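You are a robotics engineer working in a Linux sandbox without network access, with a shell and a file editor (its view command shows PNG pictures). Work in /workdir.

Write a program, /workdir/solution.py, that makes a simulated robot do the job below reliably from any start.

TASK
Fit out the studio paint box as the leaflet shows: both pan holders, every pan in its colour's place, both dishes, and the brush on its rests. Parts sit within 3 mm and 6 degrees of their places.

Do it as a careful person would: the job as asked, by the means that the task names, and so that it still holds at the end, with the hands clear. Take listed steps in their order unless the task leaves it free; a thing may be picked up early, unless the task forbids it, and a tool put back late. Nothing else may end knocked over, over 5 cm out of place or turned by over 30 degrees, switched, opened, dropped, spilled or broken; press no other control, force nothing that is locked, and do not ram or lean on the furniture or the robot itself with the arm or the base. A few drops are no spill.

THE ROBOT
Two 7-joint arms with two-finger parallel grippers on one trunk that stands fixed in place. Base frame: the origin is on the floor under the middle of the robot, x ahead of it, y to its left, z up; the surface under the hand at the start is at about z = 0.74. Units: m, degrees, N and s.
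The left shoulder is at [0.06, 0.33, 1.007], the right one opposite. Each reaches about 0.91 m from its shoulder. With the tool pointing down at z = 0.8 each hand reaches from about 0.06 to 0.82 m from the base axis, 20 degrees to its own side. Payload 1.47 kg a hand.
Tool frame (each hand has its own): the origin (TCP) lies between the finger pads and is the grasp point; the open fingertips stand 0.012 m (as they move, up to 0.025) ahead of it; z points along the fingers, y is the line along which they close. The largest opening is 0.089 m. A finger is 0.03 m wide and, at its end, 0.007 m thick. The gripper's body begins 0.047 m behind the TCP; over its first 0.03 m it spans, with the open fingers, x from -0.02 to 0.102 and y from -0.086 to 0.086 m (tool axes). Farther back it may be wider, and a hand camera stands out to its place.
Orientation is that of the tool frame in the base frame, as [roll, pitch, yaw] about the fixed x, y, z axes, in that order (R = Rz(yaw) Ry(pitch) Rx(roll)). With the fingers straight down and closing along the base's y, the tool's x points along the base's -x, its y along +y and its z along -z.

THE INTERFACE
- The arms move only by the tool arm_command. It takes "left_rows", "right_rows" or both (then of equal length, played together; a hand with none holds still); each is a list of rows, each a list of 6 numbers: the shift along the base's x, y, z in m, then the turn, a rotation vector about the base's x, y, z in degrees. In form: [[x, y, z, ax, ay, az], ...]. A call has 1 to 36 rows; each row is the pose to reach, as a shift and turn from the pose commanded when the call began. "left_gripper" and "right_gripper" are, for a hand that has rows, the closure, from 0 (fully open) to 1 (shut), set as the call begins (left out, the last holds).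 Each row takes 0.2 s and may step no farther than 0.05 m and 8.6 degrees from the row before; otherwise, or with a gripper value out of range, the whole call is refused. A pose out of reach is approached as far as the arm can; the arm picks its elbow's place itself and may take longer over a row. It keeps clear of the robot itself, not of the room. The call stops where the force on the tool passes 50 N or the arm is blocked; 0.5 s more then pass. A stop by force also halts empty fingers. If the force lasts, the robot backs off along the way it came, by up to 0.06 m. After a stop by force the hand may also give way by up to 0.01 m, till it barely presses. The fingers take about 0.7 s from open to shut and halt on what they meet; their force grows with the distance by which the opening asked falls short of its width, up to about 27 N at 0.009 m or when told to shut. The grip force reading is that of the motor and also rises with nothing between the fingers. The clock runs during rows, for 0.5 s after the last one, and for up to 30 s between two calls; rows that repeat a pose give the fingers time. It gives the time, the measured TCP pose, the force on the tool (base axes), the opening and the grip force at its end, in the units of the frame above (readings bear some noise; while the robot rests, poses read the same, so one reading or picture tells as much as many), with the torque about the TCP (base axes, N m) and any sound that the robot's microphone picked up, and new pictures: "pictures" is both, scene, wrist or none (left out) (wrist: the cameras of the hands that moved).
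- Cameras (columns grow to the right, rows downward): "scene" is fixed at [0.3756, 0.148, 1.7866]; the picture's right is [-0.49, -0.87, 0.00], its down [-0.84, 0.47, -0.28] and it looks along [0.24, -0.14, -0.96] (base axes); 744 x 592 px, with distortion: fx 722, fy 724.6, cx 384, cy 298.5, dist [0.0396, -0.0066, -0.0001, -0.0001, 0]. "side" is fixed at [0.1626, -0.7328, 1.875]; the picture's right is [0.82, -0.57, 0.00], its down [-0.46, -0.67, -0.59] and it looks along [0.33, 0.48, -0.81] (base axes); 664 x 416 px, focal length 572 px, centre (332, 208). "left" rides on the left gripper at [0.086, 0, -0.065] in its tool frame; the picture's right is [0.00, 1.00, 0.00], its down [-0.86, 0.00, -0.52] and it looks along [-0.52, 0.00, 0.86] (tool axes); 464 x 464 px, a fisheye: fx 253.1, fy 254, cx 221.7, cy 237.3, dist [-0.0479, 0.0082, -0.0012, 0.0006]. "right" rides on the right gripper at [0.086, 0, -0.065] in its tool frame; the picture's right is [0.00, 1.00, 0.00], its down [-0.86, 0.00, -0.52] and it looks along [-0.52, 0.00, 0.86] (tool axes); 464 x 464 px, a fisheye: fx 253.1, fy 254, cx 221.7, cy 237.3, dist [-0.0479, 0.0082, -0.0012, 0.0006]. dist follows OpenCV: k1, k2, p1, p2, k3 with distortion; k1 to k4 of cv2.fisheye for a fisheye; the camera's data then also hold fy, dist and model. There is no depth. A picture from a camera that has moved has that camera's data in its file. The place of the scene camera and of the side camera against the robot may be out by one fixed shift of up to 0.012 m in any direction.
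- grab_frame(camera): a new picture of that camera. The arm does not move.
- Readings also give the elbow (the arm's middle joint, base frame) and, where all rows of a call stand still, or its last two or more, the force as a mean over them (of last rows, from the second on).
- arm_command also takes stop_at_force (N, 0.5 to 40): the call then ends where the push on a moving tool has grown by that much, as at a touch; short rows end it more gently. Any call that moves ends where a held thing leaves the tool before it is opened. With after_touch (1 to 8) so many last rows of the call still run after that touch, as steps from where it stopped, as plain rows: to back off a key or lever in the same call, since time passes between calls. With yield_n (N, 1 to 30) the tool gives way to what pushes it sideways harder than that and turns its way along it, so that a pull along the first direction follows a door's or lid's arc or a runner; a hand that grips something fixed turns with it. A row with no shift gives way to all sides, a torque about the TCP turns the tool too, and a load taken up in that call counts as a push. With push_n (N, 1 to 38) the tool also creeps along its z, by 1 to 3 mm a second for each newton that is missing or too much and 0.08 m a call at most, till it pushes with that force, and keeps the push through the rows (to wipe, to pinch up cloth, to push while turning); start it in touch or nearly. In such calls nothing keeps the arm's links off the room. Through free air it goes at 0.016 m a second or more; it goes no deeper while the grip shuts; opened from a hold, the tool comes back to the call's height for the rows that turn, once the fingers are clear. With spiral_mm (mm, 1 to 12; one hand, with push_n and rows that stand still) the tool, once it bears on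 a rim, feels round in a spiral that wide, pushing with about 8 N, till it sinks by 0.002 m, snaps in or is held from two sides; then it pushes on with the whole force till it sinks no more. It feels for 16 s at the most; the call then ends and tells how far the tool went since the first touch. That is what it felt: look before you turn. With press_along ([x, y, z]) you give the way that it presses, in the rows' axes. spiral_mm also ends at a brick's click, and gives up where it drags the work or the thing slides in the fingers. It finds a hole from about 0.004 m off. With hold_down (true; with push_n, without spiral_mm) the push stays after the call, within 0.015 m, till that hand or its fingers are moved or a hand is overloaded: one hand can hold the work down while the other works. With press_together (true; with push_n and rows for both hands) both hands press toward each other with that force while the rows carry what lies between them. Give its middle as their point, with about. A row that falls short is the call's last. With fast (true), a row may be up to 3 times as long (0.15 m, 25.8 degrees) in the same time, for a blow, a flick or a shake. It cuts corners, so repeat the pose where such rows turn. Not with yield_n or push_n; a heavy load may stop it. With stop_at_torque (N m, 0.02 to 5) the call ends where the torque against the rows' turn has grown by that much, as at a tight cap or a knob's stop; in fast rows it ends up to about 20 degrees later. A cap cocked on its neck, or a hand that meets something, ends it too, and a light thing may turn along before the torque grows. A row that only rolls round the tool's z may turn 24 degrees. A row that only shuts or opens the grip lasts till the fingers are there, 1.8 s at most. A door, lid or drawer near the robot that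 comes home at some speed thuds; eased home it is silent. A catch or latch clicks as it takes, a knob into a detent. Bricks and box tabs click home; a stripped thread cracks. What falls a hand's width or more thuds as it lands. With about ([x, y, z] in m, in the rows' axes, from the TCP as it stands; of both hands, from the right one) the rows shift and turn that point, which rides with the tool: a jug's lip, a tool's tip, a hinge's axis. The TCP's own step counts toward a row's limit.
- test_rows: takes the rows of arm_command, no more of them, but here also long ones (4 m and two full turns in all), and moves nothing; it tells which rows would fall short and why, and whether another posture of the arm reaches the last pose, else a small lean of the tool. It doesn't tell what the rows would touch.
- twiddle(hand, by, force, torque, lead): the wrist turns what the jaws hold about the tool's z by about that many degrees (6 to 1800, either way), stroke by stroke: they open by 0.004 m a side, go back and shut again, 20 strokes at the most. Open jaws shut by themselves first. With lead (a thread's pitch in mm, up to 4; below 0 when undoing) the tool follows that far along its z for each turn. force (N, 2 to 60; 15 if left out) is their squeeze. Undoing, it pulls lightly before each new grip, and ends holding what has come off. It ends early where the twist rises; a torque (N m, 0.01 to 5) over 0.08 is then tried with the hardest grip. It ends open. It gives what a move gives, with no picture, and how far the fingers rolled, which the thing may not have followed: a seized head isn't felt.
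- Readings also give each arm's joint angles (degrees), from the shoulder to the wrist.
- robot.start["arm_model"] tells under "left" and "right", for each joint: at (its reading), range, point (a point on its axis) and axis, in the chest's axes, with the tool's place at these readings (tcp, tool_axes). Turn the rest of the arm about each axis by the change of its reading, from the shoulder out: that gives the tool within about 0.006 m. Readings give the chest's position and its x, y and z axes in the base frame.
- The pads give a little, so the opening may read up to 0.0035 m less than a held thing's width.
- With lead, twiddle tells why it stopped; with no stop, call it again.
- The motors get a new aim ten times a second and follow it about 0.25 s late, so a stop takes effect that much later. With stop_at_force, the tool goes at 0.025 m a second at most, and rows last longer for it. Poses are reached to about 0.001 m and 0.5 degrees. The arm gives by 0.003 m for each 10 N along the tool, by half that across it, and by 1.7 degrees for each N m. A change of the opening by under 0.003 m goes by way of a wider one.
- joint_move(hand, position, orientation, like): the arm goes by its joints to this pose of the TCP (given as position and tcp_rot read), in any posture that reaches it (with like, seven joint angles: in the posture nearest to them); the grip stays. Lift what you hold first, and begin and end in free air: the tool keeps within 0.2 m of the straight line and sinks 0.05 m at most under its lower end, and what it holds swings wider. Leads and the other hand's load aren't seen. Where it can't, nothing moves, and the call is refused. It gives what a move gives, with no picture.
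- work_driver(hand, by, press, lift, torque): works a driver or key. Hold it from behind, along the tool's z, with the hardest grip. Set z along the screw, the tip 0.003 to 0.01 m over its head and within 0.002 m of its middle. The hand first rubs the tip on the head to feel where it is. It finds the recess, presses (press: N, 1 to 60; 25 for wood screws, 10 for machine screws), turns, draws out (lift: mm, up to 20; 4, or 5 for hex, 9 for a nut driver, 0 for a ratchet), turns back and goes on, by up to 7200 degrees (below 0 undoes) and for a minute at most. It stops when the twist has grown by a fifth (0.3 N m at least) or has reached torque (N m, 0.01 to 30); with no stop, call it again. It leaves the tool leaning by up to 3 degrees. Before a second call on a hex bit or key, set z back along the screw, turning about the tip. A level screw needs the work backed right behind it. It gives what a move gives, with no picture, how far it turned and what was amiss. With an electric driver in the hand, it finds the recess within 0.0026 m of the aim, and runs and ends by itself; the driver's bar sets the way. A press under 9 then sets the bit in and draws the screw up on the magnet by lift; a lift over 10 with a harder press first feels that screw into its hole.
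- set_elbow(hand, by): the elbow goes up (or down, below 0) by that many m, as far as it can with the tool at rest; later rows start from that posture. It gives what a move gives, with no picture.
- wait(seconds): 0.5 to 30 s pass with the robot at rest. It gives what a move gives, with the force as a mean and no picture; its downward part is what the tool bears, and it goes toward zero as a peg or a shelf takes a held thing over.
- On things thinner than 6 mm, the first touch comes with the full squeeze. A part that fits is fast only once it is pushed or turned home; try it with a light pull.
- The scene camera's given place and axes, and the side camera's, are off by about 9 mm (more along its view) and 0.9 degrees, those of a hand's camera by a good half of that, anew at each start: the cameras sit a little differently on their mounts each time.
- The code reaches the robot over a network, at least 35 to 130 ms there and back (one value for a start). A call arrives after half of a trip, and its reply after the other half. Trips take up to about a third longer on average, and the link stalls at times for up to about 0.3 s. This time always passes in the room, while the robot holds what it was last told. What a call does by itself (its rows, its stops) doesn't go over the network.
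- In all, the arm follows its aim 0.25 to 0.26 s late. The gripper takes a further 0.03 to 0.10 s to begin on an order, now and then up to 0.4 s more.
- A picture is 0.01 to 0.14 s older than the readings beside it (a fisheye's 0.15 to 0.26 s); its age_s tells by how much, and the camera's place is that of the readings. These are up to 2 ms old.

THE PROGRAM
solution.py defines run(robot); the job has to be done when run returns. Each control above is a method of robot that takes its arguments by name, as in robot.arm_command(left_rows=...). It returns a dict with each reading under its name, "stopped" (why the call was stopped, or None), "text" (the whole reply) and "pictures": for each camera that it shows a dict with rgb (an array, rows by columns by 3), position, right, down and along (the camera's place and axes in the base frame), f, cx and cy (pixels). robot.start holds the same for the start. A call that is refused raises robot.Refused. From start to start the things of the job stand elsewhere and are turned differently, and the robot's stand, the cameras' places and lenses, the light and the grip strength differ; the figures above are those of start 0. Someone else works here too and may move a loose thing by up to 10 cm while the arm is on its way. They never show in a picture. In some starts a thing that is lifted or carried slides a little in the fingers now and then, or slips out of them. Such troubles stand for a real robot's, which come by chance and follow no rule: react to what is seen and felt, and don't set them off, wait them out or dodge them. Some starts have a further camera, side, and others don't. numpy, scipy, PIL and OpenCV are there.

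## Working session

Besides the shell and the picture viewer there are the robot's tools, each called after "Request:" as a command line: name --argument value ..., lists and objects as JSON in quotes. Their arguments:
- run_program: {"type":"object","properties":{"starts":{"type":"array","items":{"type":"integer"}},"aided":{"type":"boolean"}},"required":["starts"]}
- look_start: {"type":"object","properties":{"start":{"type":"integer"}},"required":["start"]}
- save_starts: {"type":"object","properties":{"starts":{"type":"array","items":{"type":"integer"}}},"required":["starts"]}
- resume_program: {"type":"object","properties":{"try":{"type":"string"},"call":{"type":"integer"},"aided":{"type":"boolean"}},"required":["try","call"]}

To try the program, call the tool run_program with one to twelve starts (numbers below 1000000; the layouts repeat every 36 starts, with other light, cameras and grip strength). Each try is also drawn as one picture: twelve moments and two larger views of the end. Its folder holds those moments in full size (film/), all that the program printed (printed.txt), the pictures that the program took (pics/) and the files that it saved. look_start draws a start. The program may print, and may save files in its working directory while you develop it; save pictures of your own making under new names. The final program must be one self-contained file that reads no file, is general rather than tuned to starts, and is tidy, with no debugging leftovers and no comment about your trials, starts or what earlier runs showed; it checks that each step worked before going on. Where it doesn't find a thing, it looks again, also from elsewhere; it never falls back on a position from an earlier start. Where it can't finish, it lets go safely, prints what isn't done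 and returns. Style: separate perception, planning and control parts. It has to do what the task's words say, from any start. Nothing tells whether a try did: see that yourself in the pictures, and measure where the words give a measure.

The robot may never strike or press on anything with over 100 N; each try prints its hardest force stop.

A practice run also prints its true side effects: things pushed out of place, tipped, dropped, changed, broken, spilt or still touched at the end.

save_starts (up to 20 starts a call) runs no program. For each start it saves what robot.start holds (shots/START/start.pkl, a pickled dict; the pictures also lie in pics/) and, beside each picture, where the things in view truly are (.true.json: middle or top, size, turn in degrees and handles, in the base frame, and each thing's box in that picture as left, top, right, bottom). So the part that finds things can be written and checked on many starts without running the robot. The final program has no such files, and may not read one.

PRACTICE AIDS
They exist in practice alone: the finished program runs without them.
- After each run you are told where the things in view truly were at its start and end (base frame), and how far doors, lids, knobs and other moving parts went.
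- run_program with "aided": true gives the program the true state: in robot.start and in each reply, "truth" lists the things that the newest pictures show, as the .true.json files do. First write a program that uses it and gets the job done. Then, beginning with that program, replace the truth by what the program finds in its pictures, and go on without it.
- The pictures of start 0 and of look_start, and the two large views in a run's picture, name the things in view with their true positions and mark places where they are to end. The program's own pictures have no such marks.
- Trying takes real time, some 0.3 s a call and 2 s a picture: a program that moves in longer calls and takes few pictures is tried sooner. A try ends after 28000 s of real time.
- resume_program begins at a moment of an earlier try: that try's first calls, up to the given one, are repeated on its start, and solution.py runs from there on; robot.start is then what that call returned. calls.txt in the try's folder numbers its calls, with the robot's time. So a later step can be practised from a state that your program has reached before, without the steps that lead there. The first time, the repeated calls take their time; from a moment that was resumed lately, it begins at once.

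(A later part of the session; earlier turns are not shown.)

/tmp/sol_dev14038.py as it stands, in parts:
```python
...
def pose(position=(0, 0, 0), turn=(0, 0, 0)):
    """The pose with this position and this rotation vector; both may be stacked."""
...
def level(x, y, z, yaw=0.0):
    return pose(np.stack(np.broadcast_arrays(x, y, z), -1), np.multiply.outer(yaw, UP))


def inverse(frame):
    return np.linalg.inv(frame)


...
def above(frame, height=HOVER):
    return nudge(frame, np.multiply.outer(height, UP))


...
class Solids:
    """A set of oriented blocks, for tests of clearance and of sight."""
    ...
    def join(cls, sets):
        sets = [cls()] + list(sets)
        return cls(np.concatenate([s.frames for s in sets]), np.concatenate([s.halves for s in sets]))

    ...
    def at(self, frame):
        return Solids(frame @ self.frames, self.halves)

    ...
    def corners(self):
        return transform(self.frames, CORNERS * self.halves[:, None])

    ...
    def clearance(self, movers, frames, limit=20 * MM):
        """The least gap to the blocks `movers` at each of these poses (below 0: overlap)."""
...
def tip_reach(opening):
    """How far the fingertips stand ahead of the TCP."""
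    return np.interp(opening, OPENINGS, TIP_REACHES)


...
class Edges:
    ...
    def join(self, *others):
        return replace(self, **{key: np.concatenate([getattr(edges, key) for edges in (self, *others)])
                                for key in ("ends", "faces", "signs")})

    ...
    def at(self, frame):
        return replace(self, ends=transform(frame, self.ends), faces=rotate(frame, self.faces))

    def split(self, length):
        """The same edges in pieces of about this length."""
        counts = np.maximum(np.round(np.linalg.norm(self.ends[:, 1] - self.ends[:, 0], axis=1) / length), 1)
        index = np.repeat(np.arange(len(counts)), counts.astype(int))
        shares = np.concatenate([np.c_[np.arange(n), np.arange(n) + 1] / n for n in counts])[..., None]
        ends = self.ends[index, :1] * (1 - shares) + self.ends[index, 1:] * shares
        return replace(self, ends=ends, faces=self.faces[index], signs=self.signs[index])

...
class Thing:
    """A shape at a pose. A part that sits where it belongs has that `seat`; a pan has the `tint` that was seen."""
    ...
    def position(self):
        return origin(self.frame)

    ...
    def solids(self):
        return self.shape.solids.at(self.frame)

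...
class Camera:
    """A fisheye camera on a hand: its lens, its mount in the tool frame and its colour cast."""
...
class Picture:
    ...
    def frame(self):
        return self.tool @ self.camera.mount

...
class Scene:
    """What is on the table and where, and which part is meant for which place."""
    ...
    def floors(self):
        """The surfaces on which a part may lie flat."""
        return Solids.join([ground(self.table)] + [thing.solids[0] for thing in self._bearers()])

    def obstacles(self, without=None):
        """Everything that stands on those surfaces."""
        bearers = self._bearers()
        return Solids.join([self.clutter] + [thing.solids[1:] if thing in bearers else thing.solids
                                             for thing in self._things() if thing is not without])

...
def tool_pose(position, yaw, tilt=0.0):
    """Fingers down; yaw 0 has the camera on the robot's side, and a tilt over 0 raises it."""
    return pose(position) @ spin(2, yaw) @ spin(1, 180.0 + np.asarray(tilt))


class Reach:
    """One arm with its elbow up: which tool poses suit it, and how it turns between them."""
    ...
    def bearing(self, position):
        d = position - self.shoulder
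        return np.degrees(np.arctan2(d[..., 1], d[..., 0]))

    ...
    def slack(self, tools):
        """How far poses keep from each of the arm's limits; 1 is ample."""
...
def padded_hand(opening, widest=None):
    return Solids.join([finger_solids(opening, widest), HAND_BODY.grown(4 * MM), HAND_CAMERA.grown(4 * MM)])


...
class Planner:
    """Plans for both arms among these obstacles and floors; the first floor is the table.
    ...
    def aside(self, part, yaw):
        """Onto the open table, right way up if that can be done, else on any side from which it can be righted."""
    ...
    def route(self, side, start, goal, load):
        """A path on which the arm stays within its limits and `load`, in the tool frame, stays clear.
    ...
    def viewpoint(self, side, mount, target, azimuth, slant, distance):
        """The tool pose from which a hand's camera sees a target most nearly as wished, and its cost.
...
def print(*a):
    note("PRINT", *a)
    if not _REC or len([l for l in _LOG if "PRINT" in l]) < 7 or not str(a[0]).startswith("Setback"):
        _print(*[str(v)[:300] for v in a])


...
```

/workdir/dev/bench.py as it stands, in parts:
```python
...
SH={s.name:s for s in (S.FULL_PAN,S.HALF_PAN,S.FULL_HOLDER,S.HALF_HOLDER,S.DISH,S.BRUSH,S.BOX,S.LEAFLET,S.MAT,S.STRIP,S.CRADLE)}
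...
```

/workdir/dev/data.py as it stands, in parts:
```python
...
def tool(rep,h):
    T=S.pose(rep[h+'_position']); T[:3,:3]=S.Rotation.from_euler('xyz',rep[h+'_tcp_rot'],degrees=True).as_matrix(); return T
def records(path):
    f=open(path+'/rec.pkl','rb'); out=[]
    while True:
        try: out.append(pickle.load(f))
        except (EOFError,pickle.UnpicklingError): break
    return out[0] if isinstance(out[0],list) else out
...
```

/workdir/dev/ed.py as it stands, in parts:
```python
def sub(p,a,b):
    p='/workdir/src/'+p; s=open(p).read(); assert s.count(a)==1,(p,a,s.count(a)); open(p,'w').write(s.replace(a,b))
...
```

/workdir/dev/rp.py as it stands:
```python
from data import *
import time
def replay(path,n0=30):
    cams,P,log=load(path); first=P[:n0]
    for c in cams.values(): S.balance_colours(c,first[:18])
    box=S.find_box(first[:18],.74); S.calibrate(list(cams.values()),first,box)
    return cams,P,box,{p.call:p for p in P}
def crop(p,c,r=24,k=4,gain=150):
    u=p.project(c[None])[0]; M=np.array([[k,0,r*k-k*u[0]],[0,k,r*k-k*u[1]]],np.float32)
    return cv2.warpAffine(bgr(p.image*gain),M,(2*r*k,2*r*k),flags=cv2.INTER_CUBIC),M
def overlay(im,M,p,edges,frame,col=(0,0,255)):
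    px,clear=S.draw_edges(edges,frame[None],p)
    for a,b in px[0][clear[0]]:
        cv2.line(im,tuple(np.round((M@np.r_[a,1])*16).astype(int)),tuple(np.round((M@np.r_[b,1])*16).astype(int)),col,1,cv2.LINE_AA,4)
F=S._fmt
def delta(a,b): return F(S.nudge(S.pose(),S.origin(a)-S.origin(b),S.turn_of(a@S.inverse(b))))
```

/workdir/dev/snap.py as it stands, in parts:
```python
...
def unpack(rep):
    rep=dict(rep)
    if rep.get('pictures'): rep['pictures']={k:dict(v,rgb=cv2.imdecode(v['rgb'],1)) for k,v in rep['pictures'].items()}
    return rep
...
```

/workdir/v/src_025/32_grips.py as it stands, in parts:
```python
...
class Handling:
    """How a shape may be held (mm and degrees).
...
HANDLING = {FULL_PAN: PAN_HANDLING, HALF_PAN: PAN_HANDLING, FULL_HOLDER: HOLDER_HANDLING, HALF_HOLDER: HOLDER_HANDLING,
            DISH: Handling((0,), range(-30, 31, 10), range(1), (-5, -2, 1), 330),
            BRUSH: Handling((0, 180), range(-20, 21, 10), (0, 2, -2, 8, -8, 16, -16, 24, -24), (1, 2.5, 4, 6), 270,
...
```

```bash
cd /workdir && cat > dev/t70.py <<'E'
# Monte Carlo: far parts moved by 50-100 mm; is there a transfer with routes?   t70 KIND [part/parts]
from bench import *
import time
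MM=S.MM; D=pickle.load(open('/workdir/v/far.pkl','rb')); st=records('/workdir/runs/025_start103')[0][2]
reaches={h:S.Reach(st['arm_model'][h],np.array(st['chest position'])) for h in S.SIDES}
mounts={h:S.Camera(unpack(st)['pictures'][h],tool(st,h)).mount for h in S.SIDES}
def rest(h): o=reaches[h].outward; return S.tool_pose([0.33,0.48*o,.98],180+20*o)
def cases(count=14):
    rng=np.random.default_rng(1); out=[]; total=0
    for n,(lf,mats,parts) in sorted(D.items()):
        leaf=S.Thing(S.LEAFLET,S.level(round(lf[1]/50-.6)*.05+.03,lf[2]*MM,.74,-90))
        for p in parts:
            if p[0] not in ('dish','full pan','half pan'): continue
            for k in range(count):
                d,a=rng.uniform(50,100),rng.uniform(0,2*np.pi); x,y=(np.array(p[1:3])+d*np.array([np.cos(a),np.sin(a)]))*MM
                sh=SH[p[0]]; part=S.Thing(sh,S.level(x,y,.74+sh.size[2]/2,rng.uniform(0,180)),.9)
                gap=leaf.solids.clearance(sh.solids,part.frame,.05)
                if gap<12*MM or abs(y-leaf.position[1])<.21 and x>leaf.position[0]: continue
                total+=1; far=min(np.linalg.norm(part.position-r.shoulder) for r in reaches.values())
                if x>leaf.position[0]-.04 and (gap<.05 or far>.85): out.append((n,leaf,part,gap,far))
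    return out,total
def check(leaf,part):
    sc=S.Scene(S.Thing(S.BOX,S.level(.55,leaf.position[1],.758,0)),leaf,{}); sc.parts=[part]
    pl=S.Planner(reaches,sc.floors(),sc.obstacles(part)); mv=pl.aside(part,0)
    if not mv: return 'nomove',None
    full=S.Planner(reaches,sc.floors(),sc.obstacles()); hover=S.above(part.frame@mv.pick); h=mv.side; re=reaches[h]; tg=np.array([.79,.1*re.outward,.74])
    view,_=full.viewpoint(h,mounts[h],tg,re.bearing(tg),-6,.24)
    a=all(full.route(h,s,hover,S.padded_hand(mv.grips.opening)) is not None for s in (rest(h),view))
    load=S.Solids.join([S.padded_hand(mv.grips.width),part.shape.solids.at(S.inverse(mv.hold))])
    b=pl.route(h,hover,S.above(mv.goal@mv.hold),load) is not None
    return ('ok' if a and b else 'noroute'),mv
if __name__=='__main__':
    C,total=cases(); C=[c for c in C if sys.argv[1] in c[2].shape.name]; print(len(C),'hard of',total,'moves'); res={}
    for n,leaf,part,gap,far in sorted(C,key=lambda c:c[4]):
        if far<.85 and gap>.03 and 'all' not in sys.argv: continue
        t=time.time(); r,mv=check(leaf,part); res.setdefault(min(int(far/.01),93) if far>.86 else 85,[]).append(r)
        if r!='ok' and far<.93 or 'v' in sys.argv: print(n,F(part),'leaf',(leaf.position[:2]/MM).round(),'gap %.0f far %.0f'%(gap/MM,far/MM),r,F(mv).split('] ')[-2:] if mv else '','%.0fs'%(time.time()-t),flush=True)
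    print({k:'%d/%d'%(v.count('ok'),len(v)) for k,v in res.items()})
E
cat /tmp/s1.txt; pkill -f dev/snap.py; (timeout 560 python dev/t70.py dish > /tmp/a.txt 2>&1 &  timeout 560 python dev/t70.py pan > /tmp/b.txt 2>&1; wait); cat /tmp/a.txt /tmp/b.txt | cut -c1-170
```

```text
64 hard of 7934 moves
21 <dish 873.7,-265.0,751.0 y76 l0 q0.90> leaf [780.  -0.] gap 26 far 855 nomove  0s
21 <dish 889.4,-266.7,751.0 y177 l0 q0.90> leaf [780.  -0.] gap 28 far 870 nomove  0s
1 <dish 887.0,-203.0,751.0 y149 l0 q0.90> leaf [780.  51.] gap 15 far 875 nomove  0s
1 <dish 904.4,-312.2,751.0 y175 l0 q0.90> leaf [780.  51.] gap 50 far 882 nomove  0s
2 <dish 904.8,-358.9,751.0 y132 l0 q0.90> leaf [ 780. -104.] gap 16 far 883 nomove  0s
23 <dish 905.8,-366.7,751.0 y97 l0 q0.90> leaf [ 780. -100.] gap 28 far 884 nomove  0s
26 <dish 907.0,-330.3,751.0 y126 l0 q0.90> leaf [780. -50.] gap 42 far 885 nomove  0s
16 <dish 903.8,-420.4,751.0 y138 l0 q0.90> leaf [ 830. -100.] gap 50 far 886 nomove  0s
1 <dish 912.7,-342.9,751.0 y49 l0 q0.90> leaf [780.  51.] gap 44 far 890 nomove  0s
16 <dish 900.5,-475.3,751.0 y44 l0 q0.90> leaf [ 830. -100.] gap 50 far 890 nomove  0s
23 <dish 906.2,-441.3,751.0 y97 l0 q0.90> leaf [ 780. -100.] gap 50 far 891 nomove  0s
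2 <dish 914.4,-379.7,751.0 y57 l0 q0.90> leaf [ 780. -104.] gap 37 far 893 nomove  0s
31 <dish 917.8,-339.0,751.0 y7 l0 q0.90> leaf [780.  -0.] gap 39 far 895 nomove  0s
26 <dish 910.4,-447.3,751.0 y33 l0 q0.90> leaf [780. -50.] gap 47 far 896 nomove  0s
5 <dish 916.0,-264.4,751.0 y52 l0 q0.90> leaf [780.  -9.] gap 17 far 896 nomove  0s
31 <dish 915.2,-252.3,751.0 y143 l0 q0.90> leaf [780.  -0.] gap 14 far 896 nomove  0s
23 <dish 921.2,-395.5,751.0 y102 l0 q0.90> leaf [ 780. -100.] gap 36 far 901 nomove  0s
1 <dish 927.7,-318.6,751.0 y8 l0 q0.90> leaf [780.  51.] gap 29 far 905 nomove  0s
16 <dish 928.1,-406.4,751.0 y138 l0 q0.90> leaf [ 830. -100.] gap 50 far 908 nomove  0s
26 <dish 931.4,-369.1,751.0 y65 l0 q0.90> leaf [780. -50.] gap 26 far 909 nomove  0s
23 <dish 928.0,-421.6,751.0 y58 l0 q0.90> leaf [ 780. -100.] gap 30 far 909 nomove  0s
16 <dish 925.1,-461.3,751.0 y138 l0 q0.90> leaf [ 830. -100.] gap 50 far 912 nomove  0s
31 <dish 944.4,-300.2,751.0 y101 l0 q0.90> leaf [780.  -0.] gap 13 far 921 nomove  0s
26 <dish 938.4,-438.3,751.0 y77 l0 q0.90> leaf [780. -50.] gap 19 far 921 nomove  0s
26 <dish 942.1,-444.2,751.0 y101 l0 q0.90> leaf [780. -50.] gap 15 far 925 nomove  0s
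{85: '21/22', 86: '5/5', 87: '3/5', 88: '1/6', 89: '0/8', 90: '0/5', 91: '0/1', 92: '0/3', 93: '0/2'}
376 hard of 7934 moves
32 <half pan 900.9,-308.3,745.0 y70 l0 q0.90> leaf [780. -63.] gap 24 far 881 nomove  4s
29 <half pan 901.8,-299.0,745.0 y7 l0 q0.90> leaf [780. -50.] gap 27 far 882 nomove  4s
26 <half pan 908.5,-298.0,745.0 y143 l0 q0.90> leaf [780. -50.] gap 25 far 889 nomove  4s
29 <half pan 909.7,-295.4,745.0 y34 l0 q0.90> leaf [780. -50.] gap 22 far 890 nomove  4s
21 <half pan 908.7,-248.9,745.0 y46 l0 q0.90> leaf [780.  -0.] gap 25 far 892 nomove  4s
26 <half pan 912.5,-297.4,745.0 y169 l0 q0.90> leaf [780. -50.] gap 26 far 892 nomove  4s
28 <full pan 932.7,265.7,745.0 y13 l0 q0.90> leaf [780.   0.] gap 38 far 913 noroute ['left <full pan 932.7,265.7,745.0 y13 l0 q0.90> -> aside[340.0 0.0 750.3|0.0 30.0 0.
34 <half pan 938.2,-341.0,745.0 y141 l0 q0.90> leaf [830. -81.] gap 37 far 916 nomove  4s
15 <full pan 932.4,203.5,745.0 y50 l0 q0.90> leaf [780. -50.] gap 26 far 920 nomove  4s
20 <half pan 930.3,-176.0,745.0 y167 l0 q0.90> leaf [780.  63.] gap 17 far 922 nomove  4s
13 <full pan 945.9,312.7,745.0 y86 l0 q0.90> leaf [830. -30.] gap 50 far 924 nomove  4s
26 <full pan 944.3,224.0,745.0 y4 l0 q0.90> leaf [780. -50.] gap 30 far 928 nomove  4s
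{85: '196/196', 86: '25/25', 87: '21/21', 88: '17/21', 89: '15/17', 90: '12/12', 91: '6/9', 92: '0/3', 93: '0/10'}
```

```bash
cd /workdir/dev && python - <<'E'
from ed import *
sub('32_grips.py','DISH: Handling((0,), range(-30, 31, 10), range(1), (-5, -2, 1), 330),','DISH: Handling((0,), range(-50, 51, 10), (0, 6, -6), (-5, -2, 1, 4), 330),')
E
cd ..; timeout 560 python dev/t70.py dish v 2>&1 | sed 's/ l0 q0.90//g; s/\[.right <[^>]*>//' | cut -c1-190
```

```text
64 hard of 7934 moves
17 <dish 740.3,-231.3,751.0 y14> leaf [780.  -2.] gap 20 far 733 ok  -> aside[340.0 0.0 752.2|0.0 0.0 105.0', 'w54/68 lean0 cost0.11 tip[ 0. -0. -1.]'] 0s
28 <dish 741.2,-215.9,751.0 y172> leaf [780.   0.] gap 16 far 737 ok  -> aside[340.0 0.0 752.2|0.0 0.0 -90.0', 'w54/68 lean10 cost0.33 tip[-0.  0. -1.]'] 0s
25 <dish 746.3,-244.6,751.0 y155> leaf [780.  -0.] gap 20 far 737 ok  -> aside[340.0 0.0 752.2|0.0 0.0 180.0', 'w54/68 lean0 cost0.11 tip[-0.  0. -1.]'] 0s
28 <dish 750.4,-248.3,751.0 y123> leaf [780.   0.] gap 22 far 741 ok  -> aside[340.0 0.0 752.2|0.0 0.0 150.0', 'w54/68 lean0 cost0.11 tip[-0.  0. -1.]'] 0s
28 <dish 740.1,-178.9,751.0 y128> leaf [780.   0.] gap 17 far 742 ok  -> aside[340.0 0.0 752.2|0.0 0.0 165.0', 'w54/68 lean0 cost0.11 tip[-0. -0. -1.]'] 0s
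21 <dish 778.9,-253.2,751.0 y168> leaf [780.  -0.] gap 14 far 767 ok  -> aside[340.0 0.0 752.2|0.0 0.0 -75.0', 'w54/68 lean10 cost0.38 tip[-0. -0. -1.]'] 0s
6 <dish 742.1,-74.5,751.0 y16> leaf [780.   0.] gap 15 far 772 ok  -> aside[340.0 0.0 752.2|0.0 0.0 -30.0', 'w54/68 lean10 cost0.44 tip[ 0.  0. -1.]'] 0s
23 <dish 792.4,-363.7,751.0 y101> leaf [ 780. -100.] gap 25 far 776 ok  -> aside[340.0 0.0 752.2|0.0 0.0 90.0', 'w54/68 lean10 cost0.44 tip[ 0. -0. -1.]'] 0s
20 <dish 745.4,-55.8,751.0 y147> leaf [780.  63.] gap 12 far 781 ok  -> aside[340.0 0.0 752.2|0.0 0.0 105.0', 'w54/68 lean10 cost0.47 tip[ 0.  0. -1.]'] 0s
27 <dish 743.1,-38.8,751.0 y5> leaf [780.  -0.] gap 14 far 785 ok  -> aside[340.0 0.0 752.2|0.0 0.0 -30.0', 'w54/68 lean10 cost0.44 tip[ 0.  0. -1.]'] 0s
16 <dish 802.6,-354.5,751.0 y9> leaf [ 830. -100.] gap 25 far 786 ok  -> aside[340.0 0.0 752.2|0.0 0.0 0.0', 'w54/68 lean10 cost0.44 tip[ 0. -0. -1.]'] 0s
16 <dish 814.2,-356.6,751.0 y103> leaf [ 830. -100.] gap 22 far 797 ok  -> aside[340.0 0.0 752.2|0.0 0.0 105.0', 'w54/68 lean10 cost0.94 tip[ 0.  0. -1.]'] 0s
1 <dish 744.2,0.9,751.0 y144> leaf [780.  51.] gap 13 far 801 ok ['left <dish 744.2,0.9,751.0 y144> -> aside[340.0 -30.0 752.2|0.0 0.0 180.0', 'w54/68 lean20 cost0.96 tip[-6.  0. -1.]'] 0s
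1 <dish 808.6,-203.2,751.0 y61> leaf [780.  51.] gap 16 far 801 ok  -> aside[340.0 0.0 752.2|0.0 0.0 180.0', 'w54/68 lean20 cost1.26 tip[-0.  0. -1.]'] 0s
34 <dish 790.7,-56.8,751.0 y104> leaf [830. -81.] gap 16 far 821 ok  -> aside[340.0 0.0 752.2|0.0 0.0 90.0', 'w54/68 lean20 cost1.07 tip[-6. -0. -1.]'] 0s
2 <dish 862.8,-369.7,751.0 y94> leaf [ 780. -104.] gap 27 far 843 ok  -> aside[340.0 0.0 752.2|-0.0 -0.0 -120.0', 'w54/68 lean30 cost2.49 tip[-0.  0. -1.]'] 0s
31 <dish 869.7,-378.6,751.0 y28> leaf [780.  -0.] gap 50 far 850 ok  -> aside[340.0 0.0 752.2|0.0 0.0 45.0', 'w54/68 lean30 cost1.88 tip[-6. -0. -1.]'] 0s
16 <dish 865.1,-442.5,751.0 y72> leaf [ 830. -100.] gap 50 far 852 ok  -> aside[340.0 0.0 752.2|0.0 0.0 90.0', 'w54/68 lean30 cost1.88 tip[-6. -0. -1.]'] 0s
2 <dish 861.6,-468.4,751.0 y172> leaf [ 780. -104.] gap 50 far 853 ok  -> aside[340.0 0.0 752.2|0.0 0.0 180.0', 'w54/68 lean30 cost1.88 tip[-6.  0. -1.]'] 0s
21 <dish 873.7,-265.0,751.0 y76> leaf [780.  -0.] gap 26 far 855 ok  -> aside[340.0 0.0 752.2|0.0 0.0 30.0', 'w54/68 lean40 cost3.65 tip[ 6. -0. -1.]'] 0s
2 <dish 871.2,-446.3,751.0 y29> leaf [ 780. -104.] gap 50 far 858 ok  -> aside[340.0 0.0 752.2|0.0 0.0 30.0', 'w54/68 lean30 cost1.98 tip[-6.  0. -1.]'] 0s
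21 <dish 879.5,-287.0,751.0 y10> leaf [780.  -0.] gap 48 far 860 ok  -> aside[340.0 0.0 752.2|0.0 0.0 -15.0', 'w54/68 lean30 cost2.54 tip[ 0. -0.  2.]'] 0s
2 <dish 872.0,-457.3,751.0 y13> leaf [ 780. -104.] gap 50 far 861 ok  -> aside[340.0 0.0 752.2|0.0 0.0 15.0', 'w54/68 lean30 cost2.11 tip[-6.  0. -1.]'] 0s
5 <dish 882.7,-340.6,751.0 y131> leaf [780.  -9.] gap 50 far 862 ok  -> aside[340.0 0.0 752.2|0.0 0.0 135.0', 'w54/68 lean30 cost2.12 tip[-6.  0. -1.]'] 0s
31 <dish 881.7,-374.7,751.0 y99> leaf [780.  -0.] gap 50 far 862 ok  -> aside[340.0 0.0 752.2|0.0 0.0 105.0', 'w54/68 lean30 cost2.12 tip[-6. -0. -1.]'] 0s
21 <dish 889.9,-345.9,751.0 y39> leaf [780.  -0.] gap 50 far 869 ok  -> aside[340.0 0.0 752.2|0.0 0.0 45.0', 'w54/68 lean30 cost2.53 tip[ 0. -0.  2.]'] 0s
1 <dish 890.4,-320.2,751.0 y156> leaf [780.  51.] gap 50 far 869 ok  -> aside[340.0 0.0 752.2|0.0 0.0 150.0', 'w54/68 lean30 cost2.57 tip[0. 0. 2.]'] 0s
21 <dish 889.4,-266.7,751.0 y177> leaf [780.  -0.] gap 28 far 870 ok  -> aside[340.0 0.0 752.2|0.0 0.0 135.0', 'w54/68 lean40 cost5.52 tip[ 0. -0.  5.]'] 0s
1 <dish 888.1,-240.2,751.0 y135> leaf [780.  51.] gap 50 far 871 ok  -> aside[340.0 0.0 752.2|0.0 0.0 105.0', 'w54/68 lean40 cost3.31 tip[ 6. -0. -1.]'] 0s
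21 <dish 893.9,-310.5,751.0 y168> leaf [780.  -0.] gap 50 far 872 ok  -> aside[340.0 0.0 752.2|0.0 0.0 165.0', 'w54/68 lean30 cost2.85 tip[0. 0. 2.]'] 0s
1 <dish 887.0,-203.0,751.0 y149> leaf [780.  51.] gap 15 far 875 ok  -> aside[340.0 0.0 752.2|0.0 0.0 105.0', 'w54/68 lean40 cost5.72 tip[0. 0. 5.]'] 0s
26 <dish 889.4,-463.3,751.0 y128> leaf [780. -50.] gap 50 far 878 ok  -> aside[340.0 0.0 752.2|0.0 0.0 135.0', 'w54/68 lean30 cost3.70 tip[6. 0. 2.]'] 0s
5 <dish 904.0,-309.9,751.0 y111> leaf [780.  -9.] gap 50 far 882 ok  -> aside[340.0 0.0 752.2|0.0 0.0 90.0', 'w54/68 lean40 cost4.23 tip[ 6.  0. -1.]'] 0s
1 <dish 904.4,-312.2,751.0 y175> leaf [780.  51.] gap 50 far 882 ok  -> aside[340.0 0.0 752.2|-0.0 -0.0 -165.0', 'w54/68 lean40 cost4.29 tip[ 6. -0. -1.]'] 0s
2 <dish 904.8,-358.9,751.0 y132> leaf [ 780. -104.] gap 16 far 883 nomove  0s
23 <dish 905.8,-366.7,751.0 y97> leaf [ 780. -100.] gap 28 far 884 nomove  0s
26 <dish 907.0,-330.3,751.0 y126> leaf [780. -50.] gap 42 far 885 ok  -> aside[340.0 0.0 752.2|0.0 0.0 105.0', 'w54/60 lean40 cost5.33 tip[0. 0. 5.]'] 0s
16 <dish 903.8,-420.4,751.0 y138> leaf [ 830. -100.] gap 50 far 886 ok  -> aside[340.0 0.0 752.2|0.0 0.0 165.0', 'w54/68 lean40 cost4.77 tip[ 0. -0.  5.]'] 0s
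1 <dish 912.7,-342.9,751.0 y49> leaf [780.  51.] gap 44 far 890 ok  -> aside[340.0 0.0 752.2|0.0 0.0 30.0', 'w54/68 lean40 cost5.20 tip[0. 0. 5.]'] 0s
16 <dish 900.5,-475.3,751.0 y44> leaf [ 830. -100.] gap 50 far 890 ok  -> aside[340.0 0.0 752.2|0.0 0.0 75.0', 'w54/68 lean40 cost5.29 tip[-0.  0.  5.]'] 0s
23 <dish 906.2,-441.3,751.0 y97> leaf [ 780. -100.] gap 50 far 891 ok  -> aside[340.0 0.0 754.0|0.0 0.0 105.0', 'w54/68 lean40 cost5.75 tip[-6.  0. -1.]'] 0s
2 <dish 914.4,-379.7,751.0 y57> leaf [ 780. -104.] gap 37 far 893 nomove  0s
31 <dish 917.8,-339.0,751.0 y7> leaf [780.  -0.] gap 39 far 895 ok  -> aside[340.0 0.0 754.0|0.0 0.0 15.0', 'w54/68 lean40 cost6.11 tip[-6. -0.  2.]'] 0s
26 <dish 910.4,-447.3,751.0 y33> leaf [780. -50.] gap 47 far 896 ok  -> aside[340.0 0.0 754.0|0.0 0.0 45.0', 'w54/68 lean40 cost6.14 tip[-6. -0.  2.]'] 0s
5 <dish 916.0,-264.4,751.0 y52> leaf [780.  -9.] gap 17 far 896 nomove  0s
31 <dish 915.2,-252.3,751.0 y143> leaf [780.  -0.] gap 14 far 896 nomove  0s
23 <dish 921.2,-395.5,751.0 y102> leaf [ 780. -100.] gap 36 far 901 ok  -> aside[340.0 0.0 754.0|0.0 0.0 105.0', 'w54/68 lean40 cost6.85 tip[ 0. -0.  5.]'] 0s
1 <dish 927.7,-318.6,751.0 y8> leaf [780.  51.] gap 29 far 905 ok  -> aside[340.0 0.0 754.0|0.0 0.0 0.0', 'w54/68 lean40 cost7.74 tip[6. 0. 5.]'] 0s
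16 <dish 928.1,-406.4,751.0 y138> leaf [ 830. -100.] gap 50 far 908 ok  -> aside[340.0 0.0 754.0|0.0 0.0 135.0', 'w54/68 lean40 cost9.93 tip[ 6. -0.  5.]'] 0s
26 <dish 931.4,-369.1,751.0 y65> leaf [780. -50.] gap 26 far 909 ok  -> aside[340.0 0.0 754.0|0.0 0.0 75.0', 'w54/68 lean40 cost10.32 tip[ 6. -0.  5.]'] 0s
23 <dish 928.0,-421.6,751.0 y58> leaf [ 780. -100.] gap 30 far 909 ok  -> aside[340.0 0.0 754.0|0.0 0.0 60.0', 'w54/68 lean40 cost9.91 tip[6. 0. 5.]'] 0s
16 <dish 925.1,-461.3,751.0 y138> leaf [ 830. -100.] gap 50 far 912 ok  -> aside[340.0 0.0 754.0|0.0 0.0 150.0', 'w54/68 lean40 cost11.35 tip[6. 0. 5.]'] 0s
31 <dish 944.4,-300.2,751.0 y101> leaf [780.  -0.] gap 13 far 921 nomove  0s
26 <dish 938.4,-438.3,751.0 y77> leaf [780. -50.] gap 19 far 921 nomove  0s
26 <dish 942.1,-444.2,751.0 y101> leaf [780. -50.] gap 15 far 925 nomove  0s
16 <dish 958.4,-386.4,751.0 y164> leaf [ 830. -100.] gap 47 far 936 nomove  0s
16 <dish 960.8,-370.7,751.0 y39> leaf [ 830. -100.] gap 32 far 937 nomove  0s
{85: '22/22', 86: '5/5', 87: '5/5', 88: '4/6', 89: '5/8', 90: '5/5', 91: '1/1', 92: '0/3', 93: '0/2'}
```

```bash
cd /workdir && cat > dev/t71.py <<'E'
from t70 import *
leaf=S.Thing(S.LEAFLET,S.level(.78,0,.74,-90)); re=reaches['right']
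for name,c,w,op,tipz in (('dish',(918,-252,751),54,64,1),('half',(901,-245,745),16,26,-3)):
  hand=S.padded_hand(w*MM,op*MM); print(name)
  for lean in (35,40,45,50,55,60):
    row=[]
    for d in (5,12,20,28,36):
        Rm=S.tool_pose([0,0,0],180+d,lean)
        if Rm[0,2]<0: Rm=S.tool_pose([0,0,0],180+d,-lean)
        T=S.pose(np.array(c)*MM)@Rm@S.pose([6*MM,0,tipz*MM-S.tip_reach(w*MM)])
        sl=re.slack(np.array([T,S.above(T)])).min(1); g=[leaf.solids.clearance(hand,S.above(T,h))/MM for h in (0,.02,.043)]
        row.append('s%5.1f b%5.1f g%3.0f%3.0f%3.0f'%(sl[0],sl[2],*g))
    print(lean,' | '.join(row),'low %.0f'%((hand.at(T).corners()[...,2].min()-.74)/MM))
E
python dev/t71.py
```

```text
dish
35 s -1.1 b  1.8 g-14-15-15 | s -1.1 b  1.8 g -9-11-11 | s -1.4 b  2.0 g -4 -6 -8 | s -1.8 b  2.3 g  2 -3-15 | s -2.3 b  2.6 g  2 -7-15 low 5
40 s -0.3 b  0.6 g-14-15-15 | s -0.4 b  0.8 g -8-10-10 | s -0.6 b  1.3 g -2 -4-10 | s -1.0 b  1.9 g  4 -5-16 | s -1.6 b  2.3 g  2 -7-13 low 4
45 s  0.4 b -0.3 g-13-13-14 | s  0.2 b -0.1 g -7 -7 -9 | s -0.0 b  0.4 g -0 -0-11 | s -0.4 b  1.1 g  4 -6-17 | s -1.0 b  2.0 g  2 -7-12 low 4
50 s  0.3 b -0.8 g-13-13-14 | s  0.7 b -0.6 g -6 -6 -8 | s  0.6 b -0.1 g  3  0-11 | s -0.0 b  0.7 g  4 -6-17 | s -0.5 b  1.6 g  1 -5-10 low 3
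55 s  1.1 b -1.8 g-12-13-14 | s  1.0 b -2.0 g -4 -6 -7 | s  0.9 b -2.3 g  5  0-11 | s  0.4 b  0.5 g  4 -6-16 | s -0.4 b  1.4 g  2 -3 -9 low 3
60 s  1.1 b -2.4 g-12-12-13 | s  1.1 b -2.4 g -3 -5 -7 | s  1.1 b -2.6 g  5 -0-12 | s  0.6 b -3.0 g  3 -7-14 | s -0.2 b  1.4 g  4 -2 -7 low 3
half
35 s  0.3 b  0.9 g-21-22-23 | s  0.2 b  0.9 g-16-18-19 | s -0.0 b  1.3 g-11-13-17 | s -0.4 b  1.8 g -5 -8-13 | s -1.0 b  2.6 g  0 -4 -8 low 2
40 s  1.1 b -0.1 g-21-22-22 | s  1.0 b  0.1 g-15-17-18 | s  0.7 b  0.5 g -9-12-17 | s  0.3 b  1.1 g -3 -8-12 | s -0.3 b  1.8 g  2 -2 -7 low 2
45 s  1.7 b -0.8 g-21-21-18 | s  1.7 b -0.6 g-14-16-15 | s  1.3 b -0.1 g -8-10-16 | s  0.8 b  0.6 g -1 -6-10 | s  0.2 b  1.4 g  4 -0 -4 low 1
50 s  2.2 b -1.6 g-20-21-14 | s  2.1 b -1.8 g-14-15-16 | s  2.0 b -2.2 g -6-10-15 | s  1.2 b  0.4 g -1 -5 -9 | s  0.5 b  1.2 g  6  2 -2 low 0
55 s  2.5 b -2.3 g-20-21-10 | s  2.4 b -2.3 g-13-14-16 | s  2.3 b -2.5 g -5-10-14 | s  1.5 b -2.8 g  0 -4 -8 | s  0.8 b  1.2 g  8  3  1 low -1
60 s  2.5 b -2.9 g-19-18-10 | s  2.5 b -2.9 g-12-14-16 | s  2.2 b -2.7 g -4-10-13 | s  1.5 b -3.0 g  2 -2 -6 | s  0.9 b -3.6 g 10  5  3 low -1
```

```bash
cd /workdir && sed -n 1,112p src/00_head.py; grep -n "above(\|lift" src/50_job.py src/34_plan.py
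```

```text
"""Fit out the studio paint box as its leaflet shows.

The file has five parts: the known shapes, perception (pictures to poses), planning (poses to
grasps and paths), control (paths to robot calls) and the job itself. Lengths are in metres and
angles in degrees; a pose is a 4 x 4 matrix, or a stack of them.
"""
import functools
import itertools
from collections import Counter
from collections.abc import Sequence
from contextlib import suppress
from dataclasses import dataclass, field, replace

import cv2
import numpy as np
from scipy.optimize import linear_sum_assignment
from scipy.spatial.transform import Rotation

MM = 1e-3
UP = np.array([0.0, 0.0, 1.0])
SIDES = ("left", "right")
HOVER = 43 * MM


# ----------------------------------------------------------------------------------------------
# Geometry
# ----------------------------------------------------------------------------------------------

def unit(v):
    v = np.asarray(v, float)
    return v / (np.linalg.norm(v, axis=-1, keepdims=True) + 1e-12)


def dot(a, b):
    return np.sum(a * b, axis=-1)


def wrap(angle, period=360.0):
    return (angle + period / 2) % period - period / 2


def pose(position=(0, 0, 0), turn=(0, 0, 0)):
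    """The pose with this position and this rotation vector; both may be stacked."""
    position, turn = np.broadcast_arrays(np.asarray(position, float), np.asarray(turn, float))
    out = np.zeros(position.shape[:-1] + (4, 4))
    matrices = Rotation.from_rotvec(np.radians(turn).reshape(-1, 3)).as_matrix()
    out[..., :3, :3] = matrices.reshape(turn.shape + (3,))
    out[..., :3, 3] = position
    out[..., 3, 3] = 1
    return out


def spin(axis, angle):
    """A turn about the x, y or z axis (0, 1, 2)."""
    return pose(turn=np.multiply.outer(angle, np.eye(3)[axis]))


def level(x, y, z, yaw=0.0):
    return pose(np.stack(np.broadcast_arrays(x, y, z), -1), np.multiply.outer(yaw, UP))


def inverse(frame):
    return np.linalg.inv(frame)


def origin(frame):
    return frame[..., :3, 3]


def turn_of(frame):
    """The rotation vector of a pose."""
    vectors = Rotation.from_matrix(frame[..., :3, :3].reshape(-1, 3, 3)).as_rotvec()
    return np.degrees(vectors).reshape(frame.shape[:-2] + (3,))


def yaw_of(frame):
    return np.degrees(np.arctan2(frame[..., 1, 0], frame[..., 0, 0]))


def lean_of(frame):
    """How far a pose's z axis is from upright."""
    return np.degrees(np.arccos(np.clip(frame[..., 2, 2], -1, 1)))


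def rotate(frame, vectors):
    return vectors @ np.swapaxes(frame[..., :3, :3], -1, -2)


def transform(frame, points):
    return rotate(frame, points) + frame[..., None, :3, 3]


def nudge(frame, shift=(0, 0, 0), turn=(0, 0, 0)):
    """A pose shifted, and turned about its own origin, along the base's axes."""
    out = pose(turn=turn) @ frame
    position = origin(frame) + np.asarray(shift, float)
    out = np.broadcast_to(out, np.broadcast_shapes(out.shape, position.shape[:-1] + (4, 4))).copy()
    out[..., :3, 3] = position
    return out


def above(frame, height=HOVER):
    return nudge(frame, np.multiply.outer(height, UP))


def step_between(a, b):
    """The shift and the turn that nudge the pose a to b."""
    return origin(b) - origin(a), turn_of(b @ inverse(a))


def turn_between(a, b):
    """The shortest rotation vector that takes the unit vector a to b."""
src/50_job.py:34:    def _travel(self, arm, goal, opening=None, look=False, lift=0.0):
src/50_job.py:35:        """Take a hand to a pose by a free route, first straight up by `lift`."""
src/50_job.py:39:        path = self.planner().route(arm.side, above(arm.tool, lift), goal, load)
src/50_job.py:45:        return self._travel(arm, goal, look=look, lift=lift)
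src/50_job.py:61:                arm.follow([above(arm.tool, 2 * HOVER)])
src/50_job.py:71:            arm.lower(above(arm.tool, -0.15))
src/50_job.py:75:            arm.follow([above(arm.tool)], step=15 * MM)
src/50_job.py:178:        hover = above(move.part.frame @ move.pick)
src/50_job.py:203:        picture = self._travel(arm, above(self._holding_at(scene.target(place) @ move.goal)), look=True,
src/50_job.py:204:                               lift=HOVER)
src/50_job.py:221:        self._travel(arm, above(tool), lift=HOVER)
src/50_job.py:230:        return arm.follow([above(arm.tool)], look=True, step=15 * MM)
src/34_plan.py:47:        gap = self.obstacles.clearance(hand, above(tools[:, None], np.array([0, 15 * MM, HOVER])), 3.5 * MM).min(1)
src/34_plan.py:69:        total[able] += np.maximum(reach.strain(tools[able]), reach.strain(above(tools[able])))
src/34_plan.py:110:        move = self._transfer(part, above(target @ turns, short), costs, [g for g in grips_for(part.shape) if g.square])
src/34_plan.py:111:        return move and replace(move, goal=inverse(target) @ above(move.goal, -short), place=place)
src/34_plan.py:120:            gap = things.clearance(shape.solids, above(frames, shape.size[2] / 2), 60 * MM)
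src/34_plan.py:137:            goals = above(spots[spot] @ turns, depth_below(part.shape, turns) + drop * MM)
src/34_plan.py:150:        goals = above(spots, shape.size[2] / 2 + 1.2 * MM)
src/34_plan.py:163:        def drawn_off(tool, lift, back, out):
src/34_plan.py:165:            return nudge(tool, (lift * UP + back * inward + [0, out * reach.outward, 0]) * MM)
```

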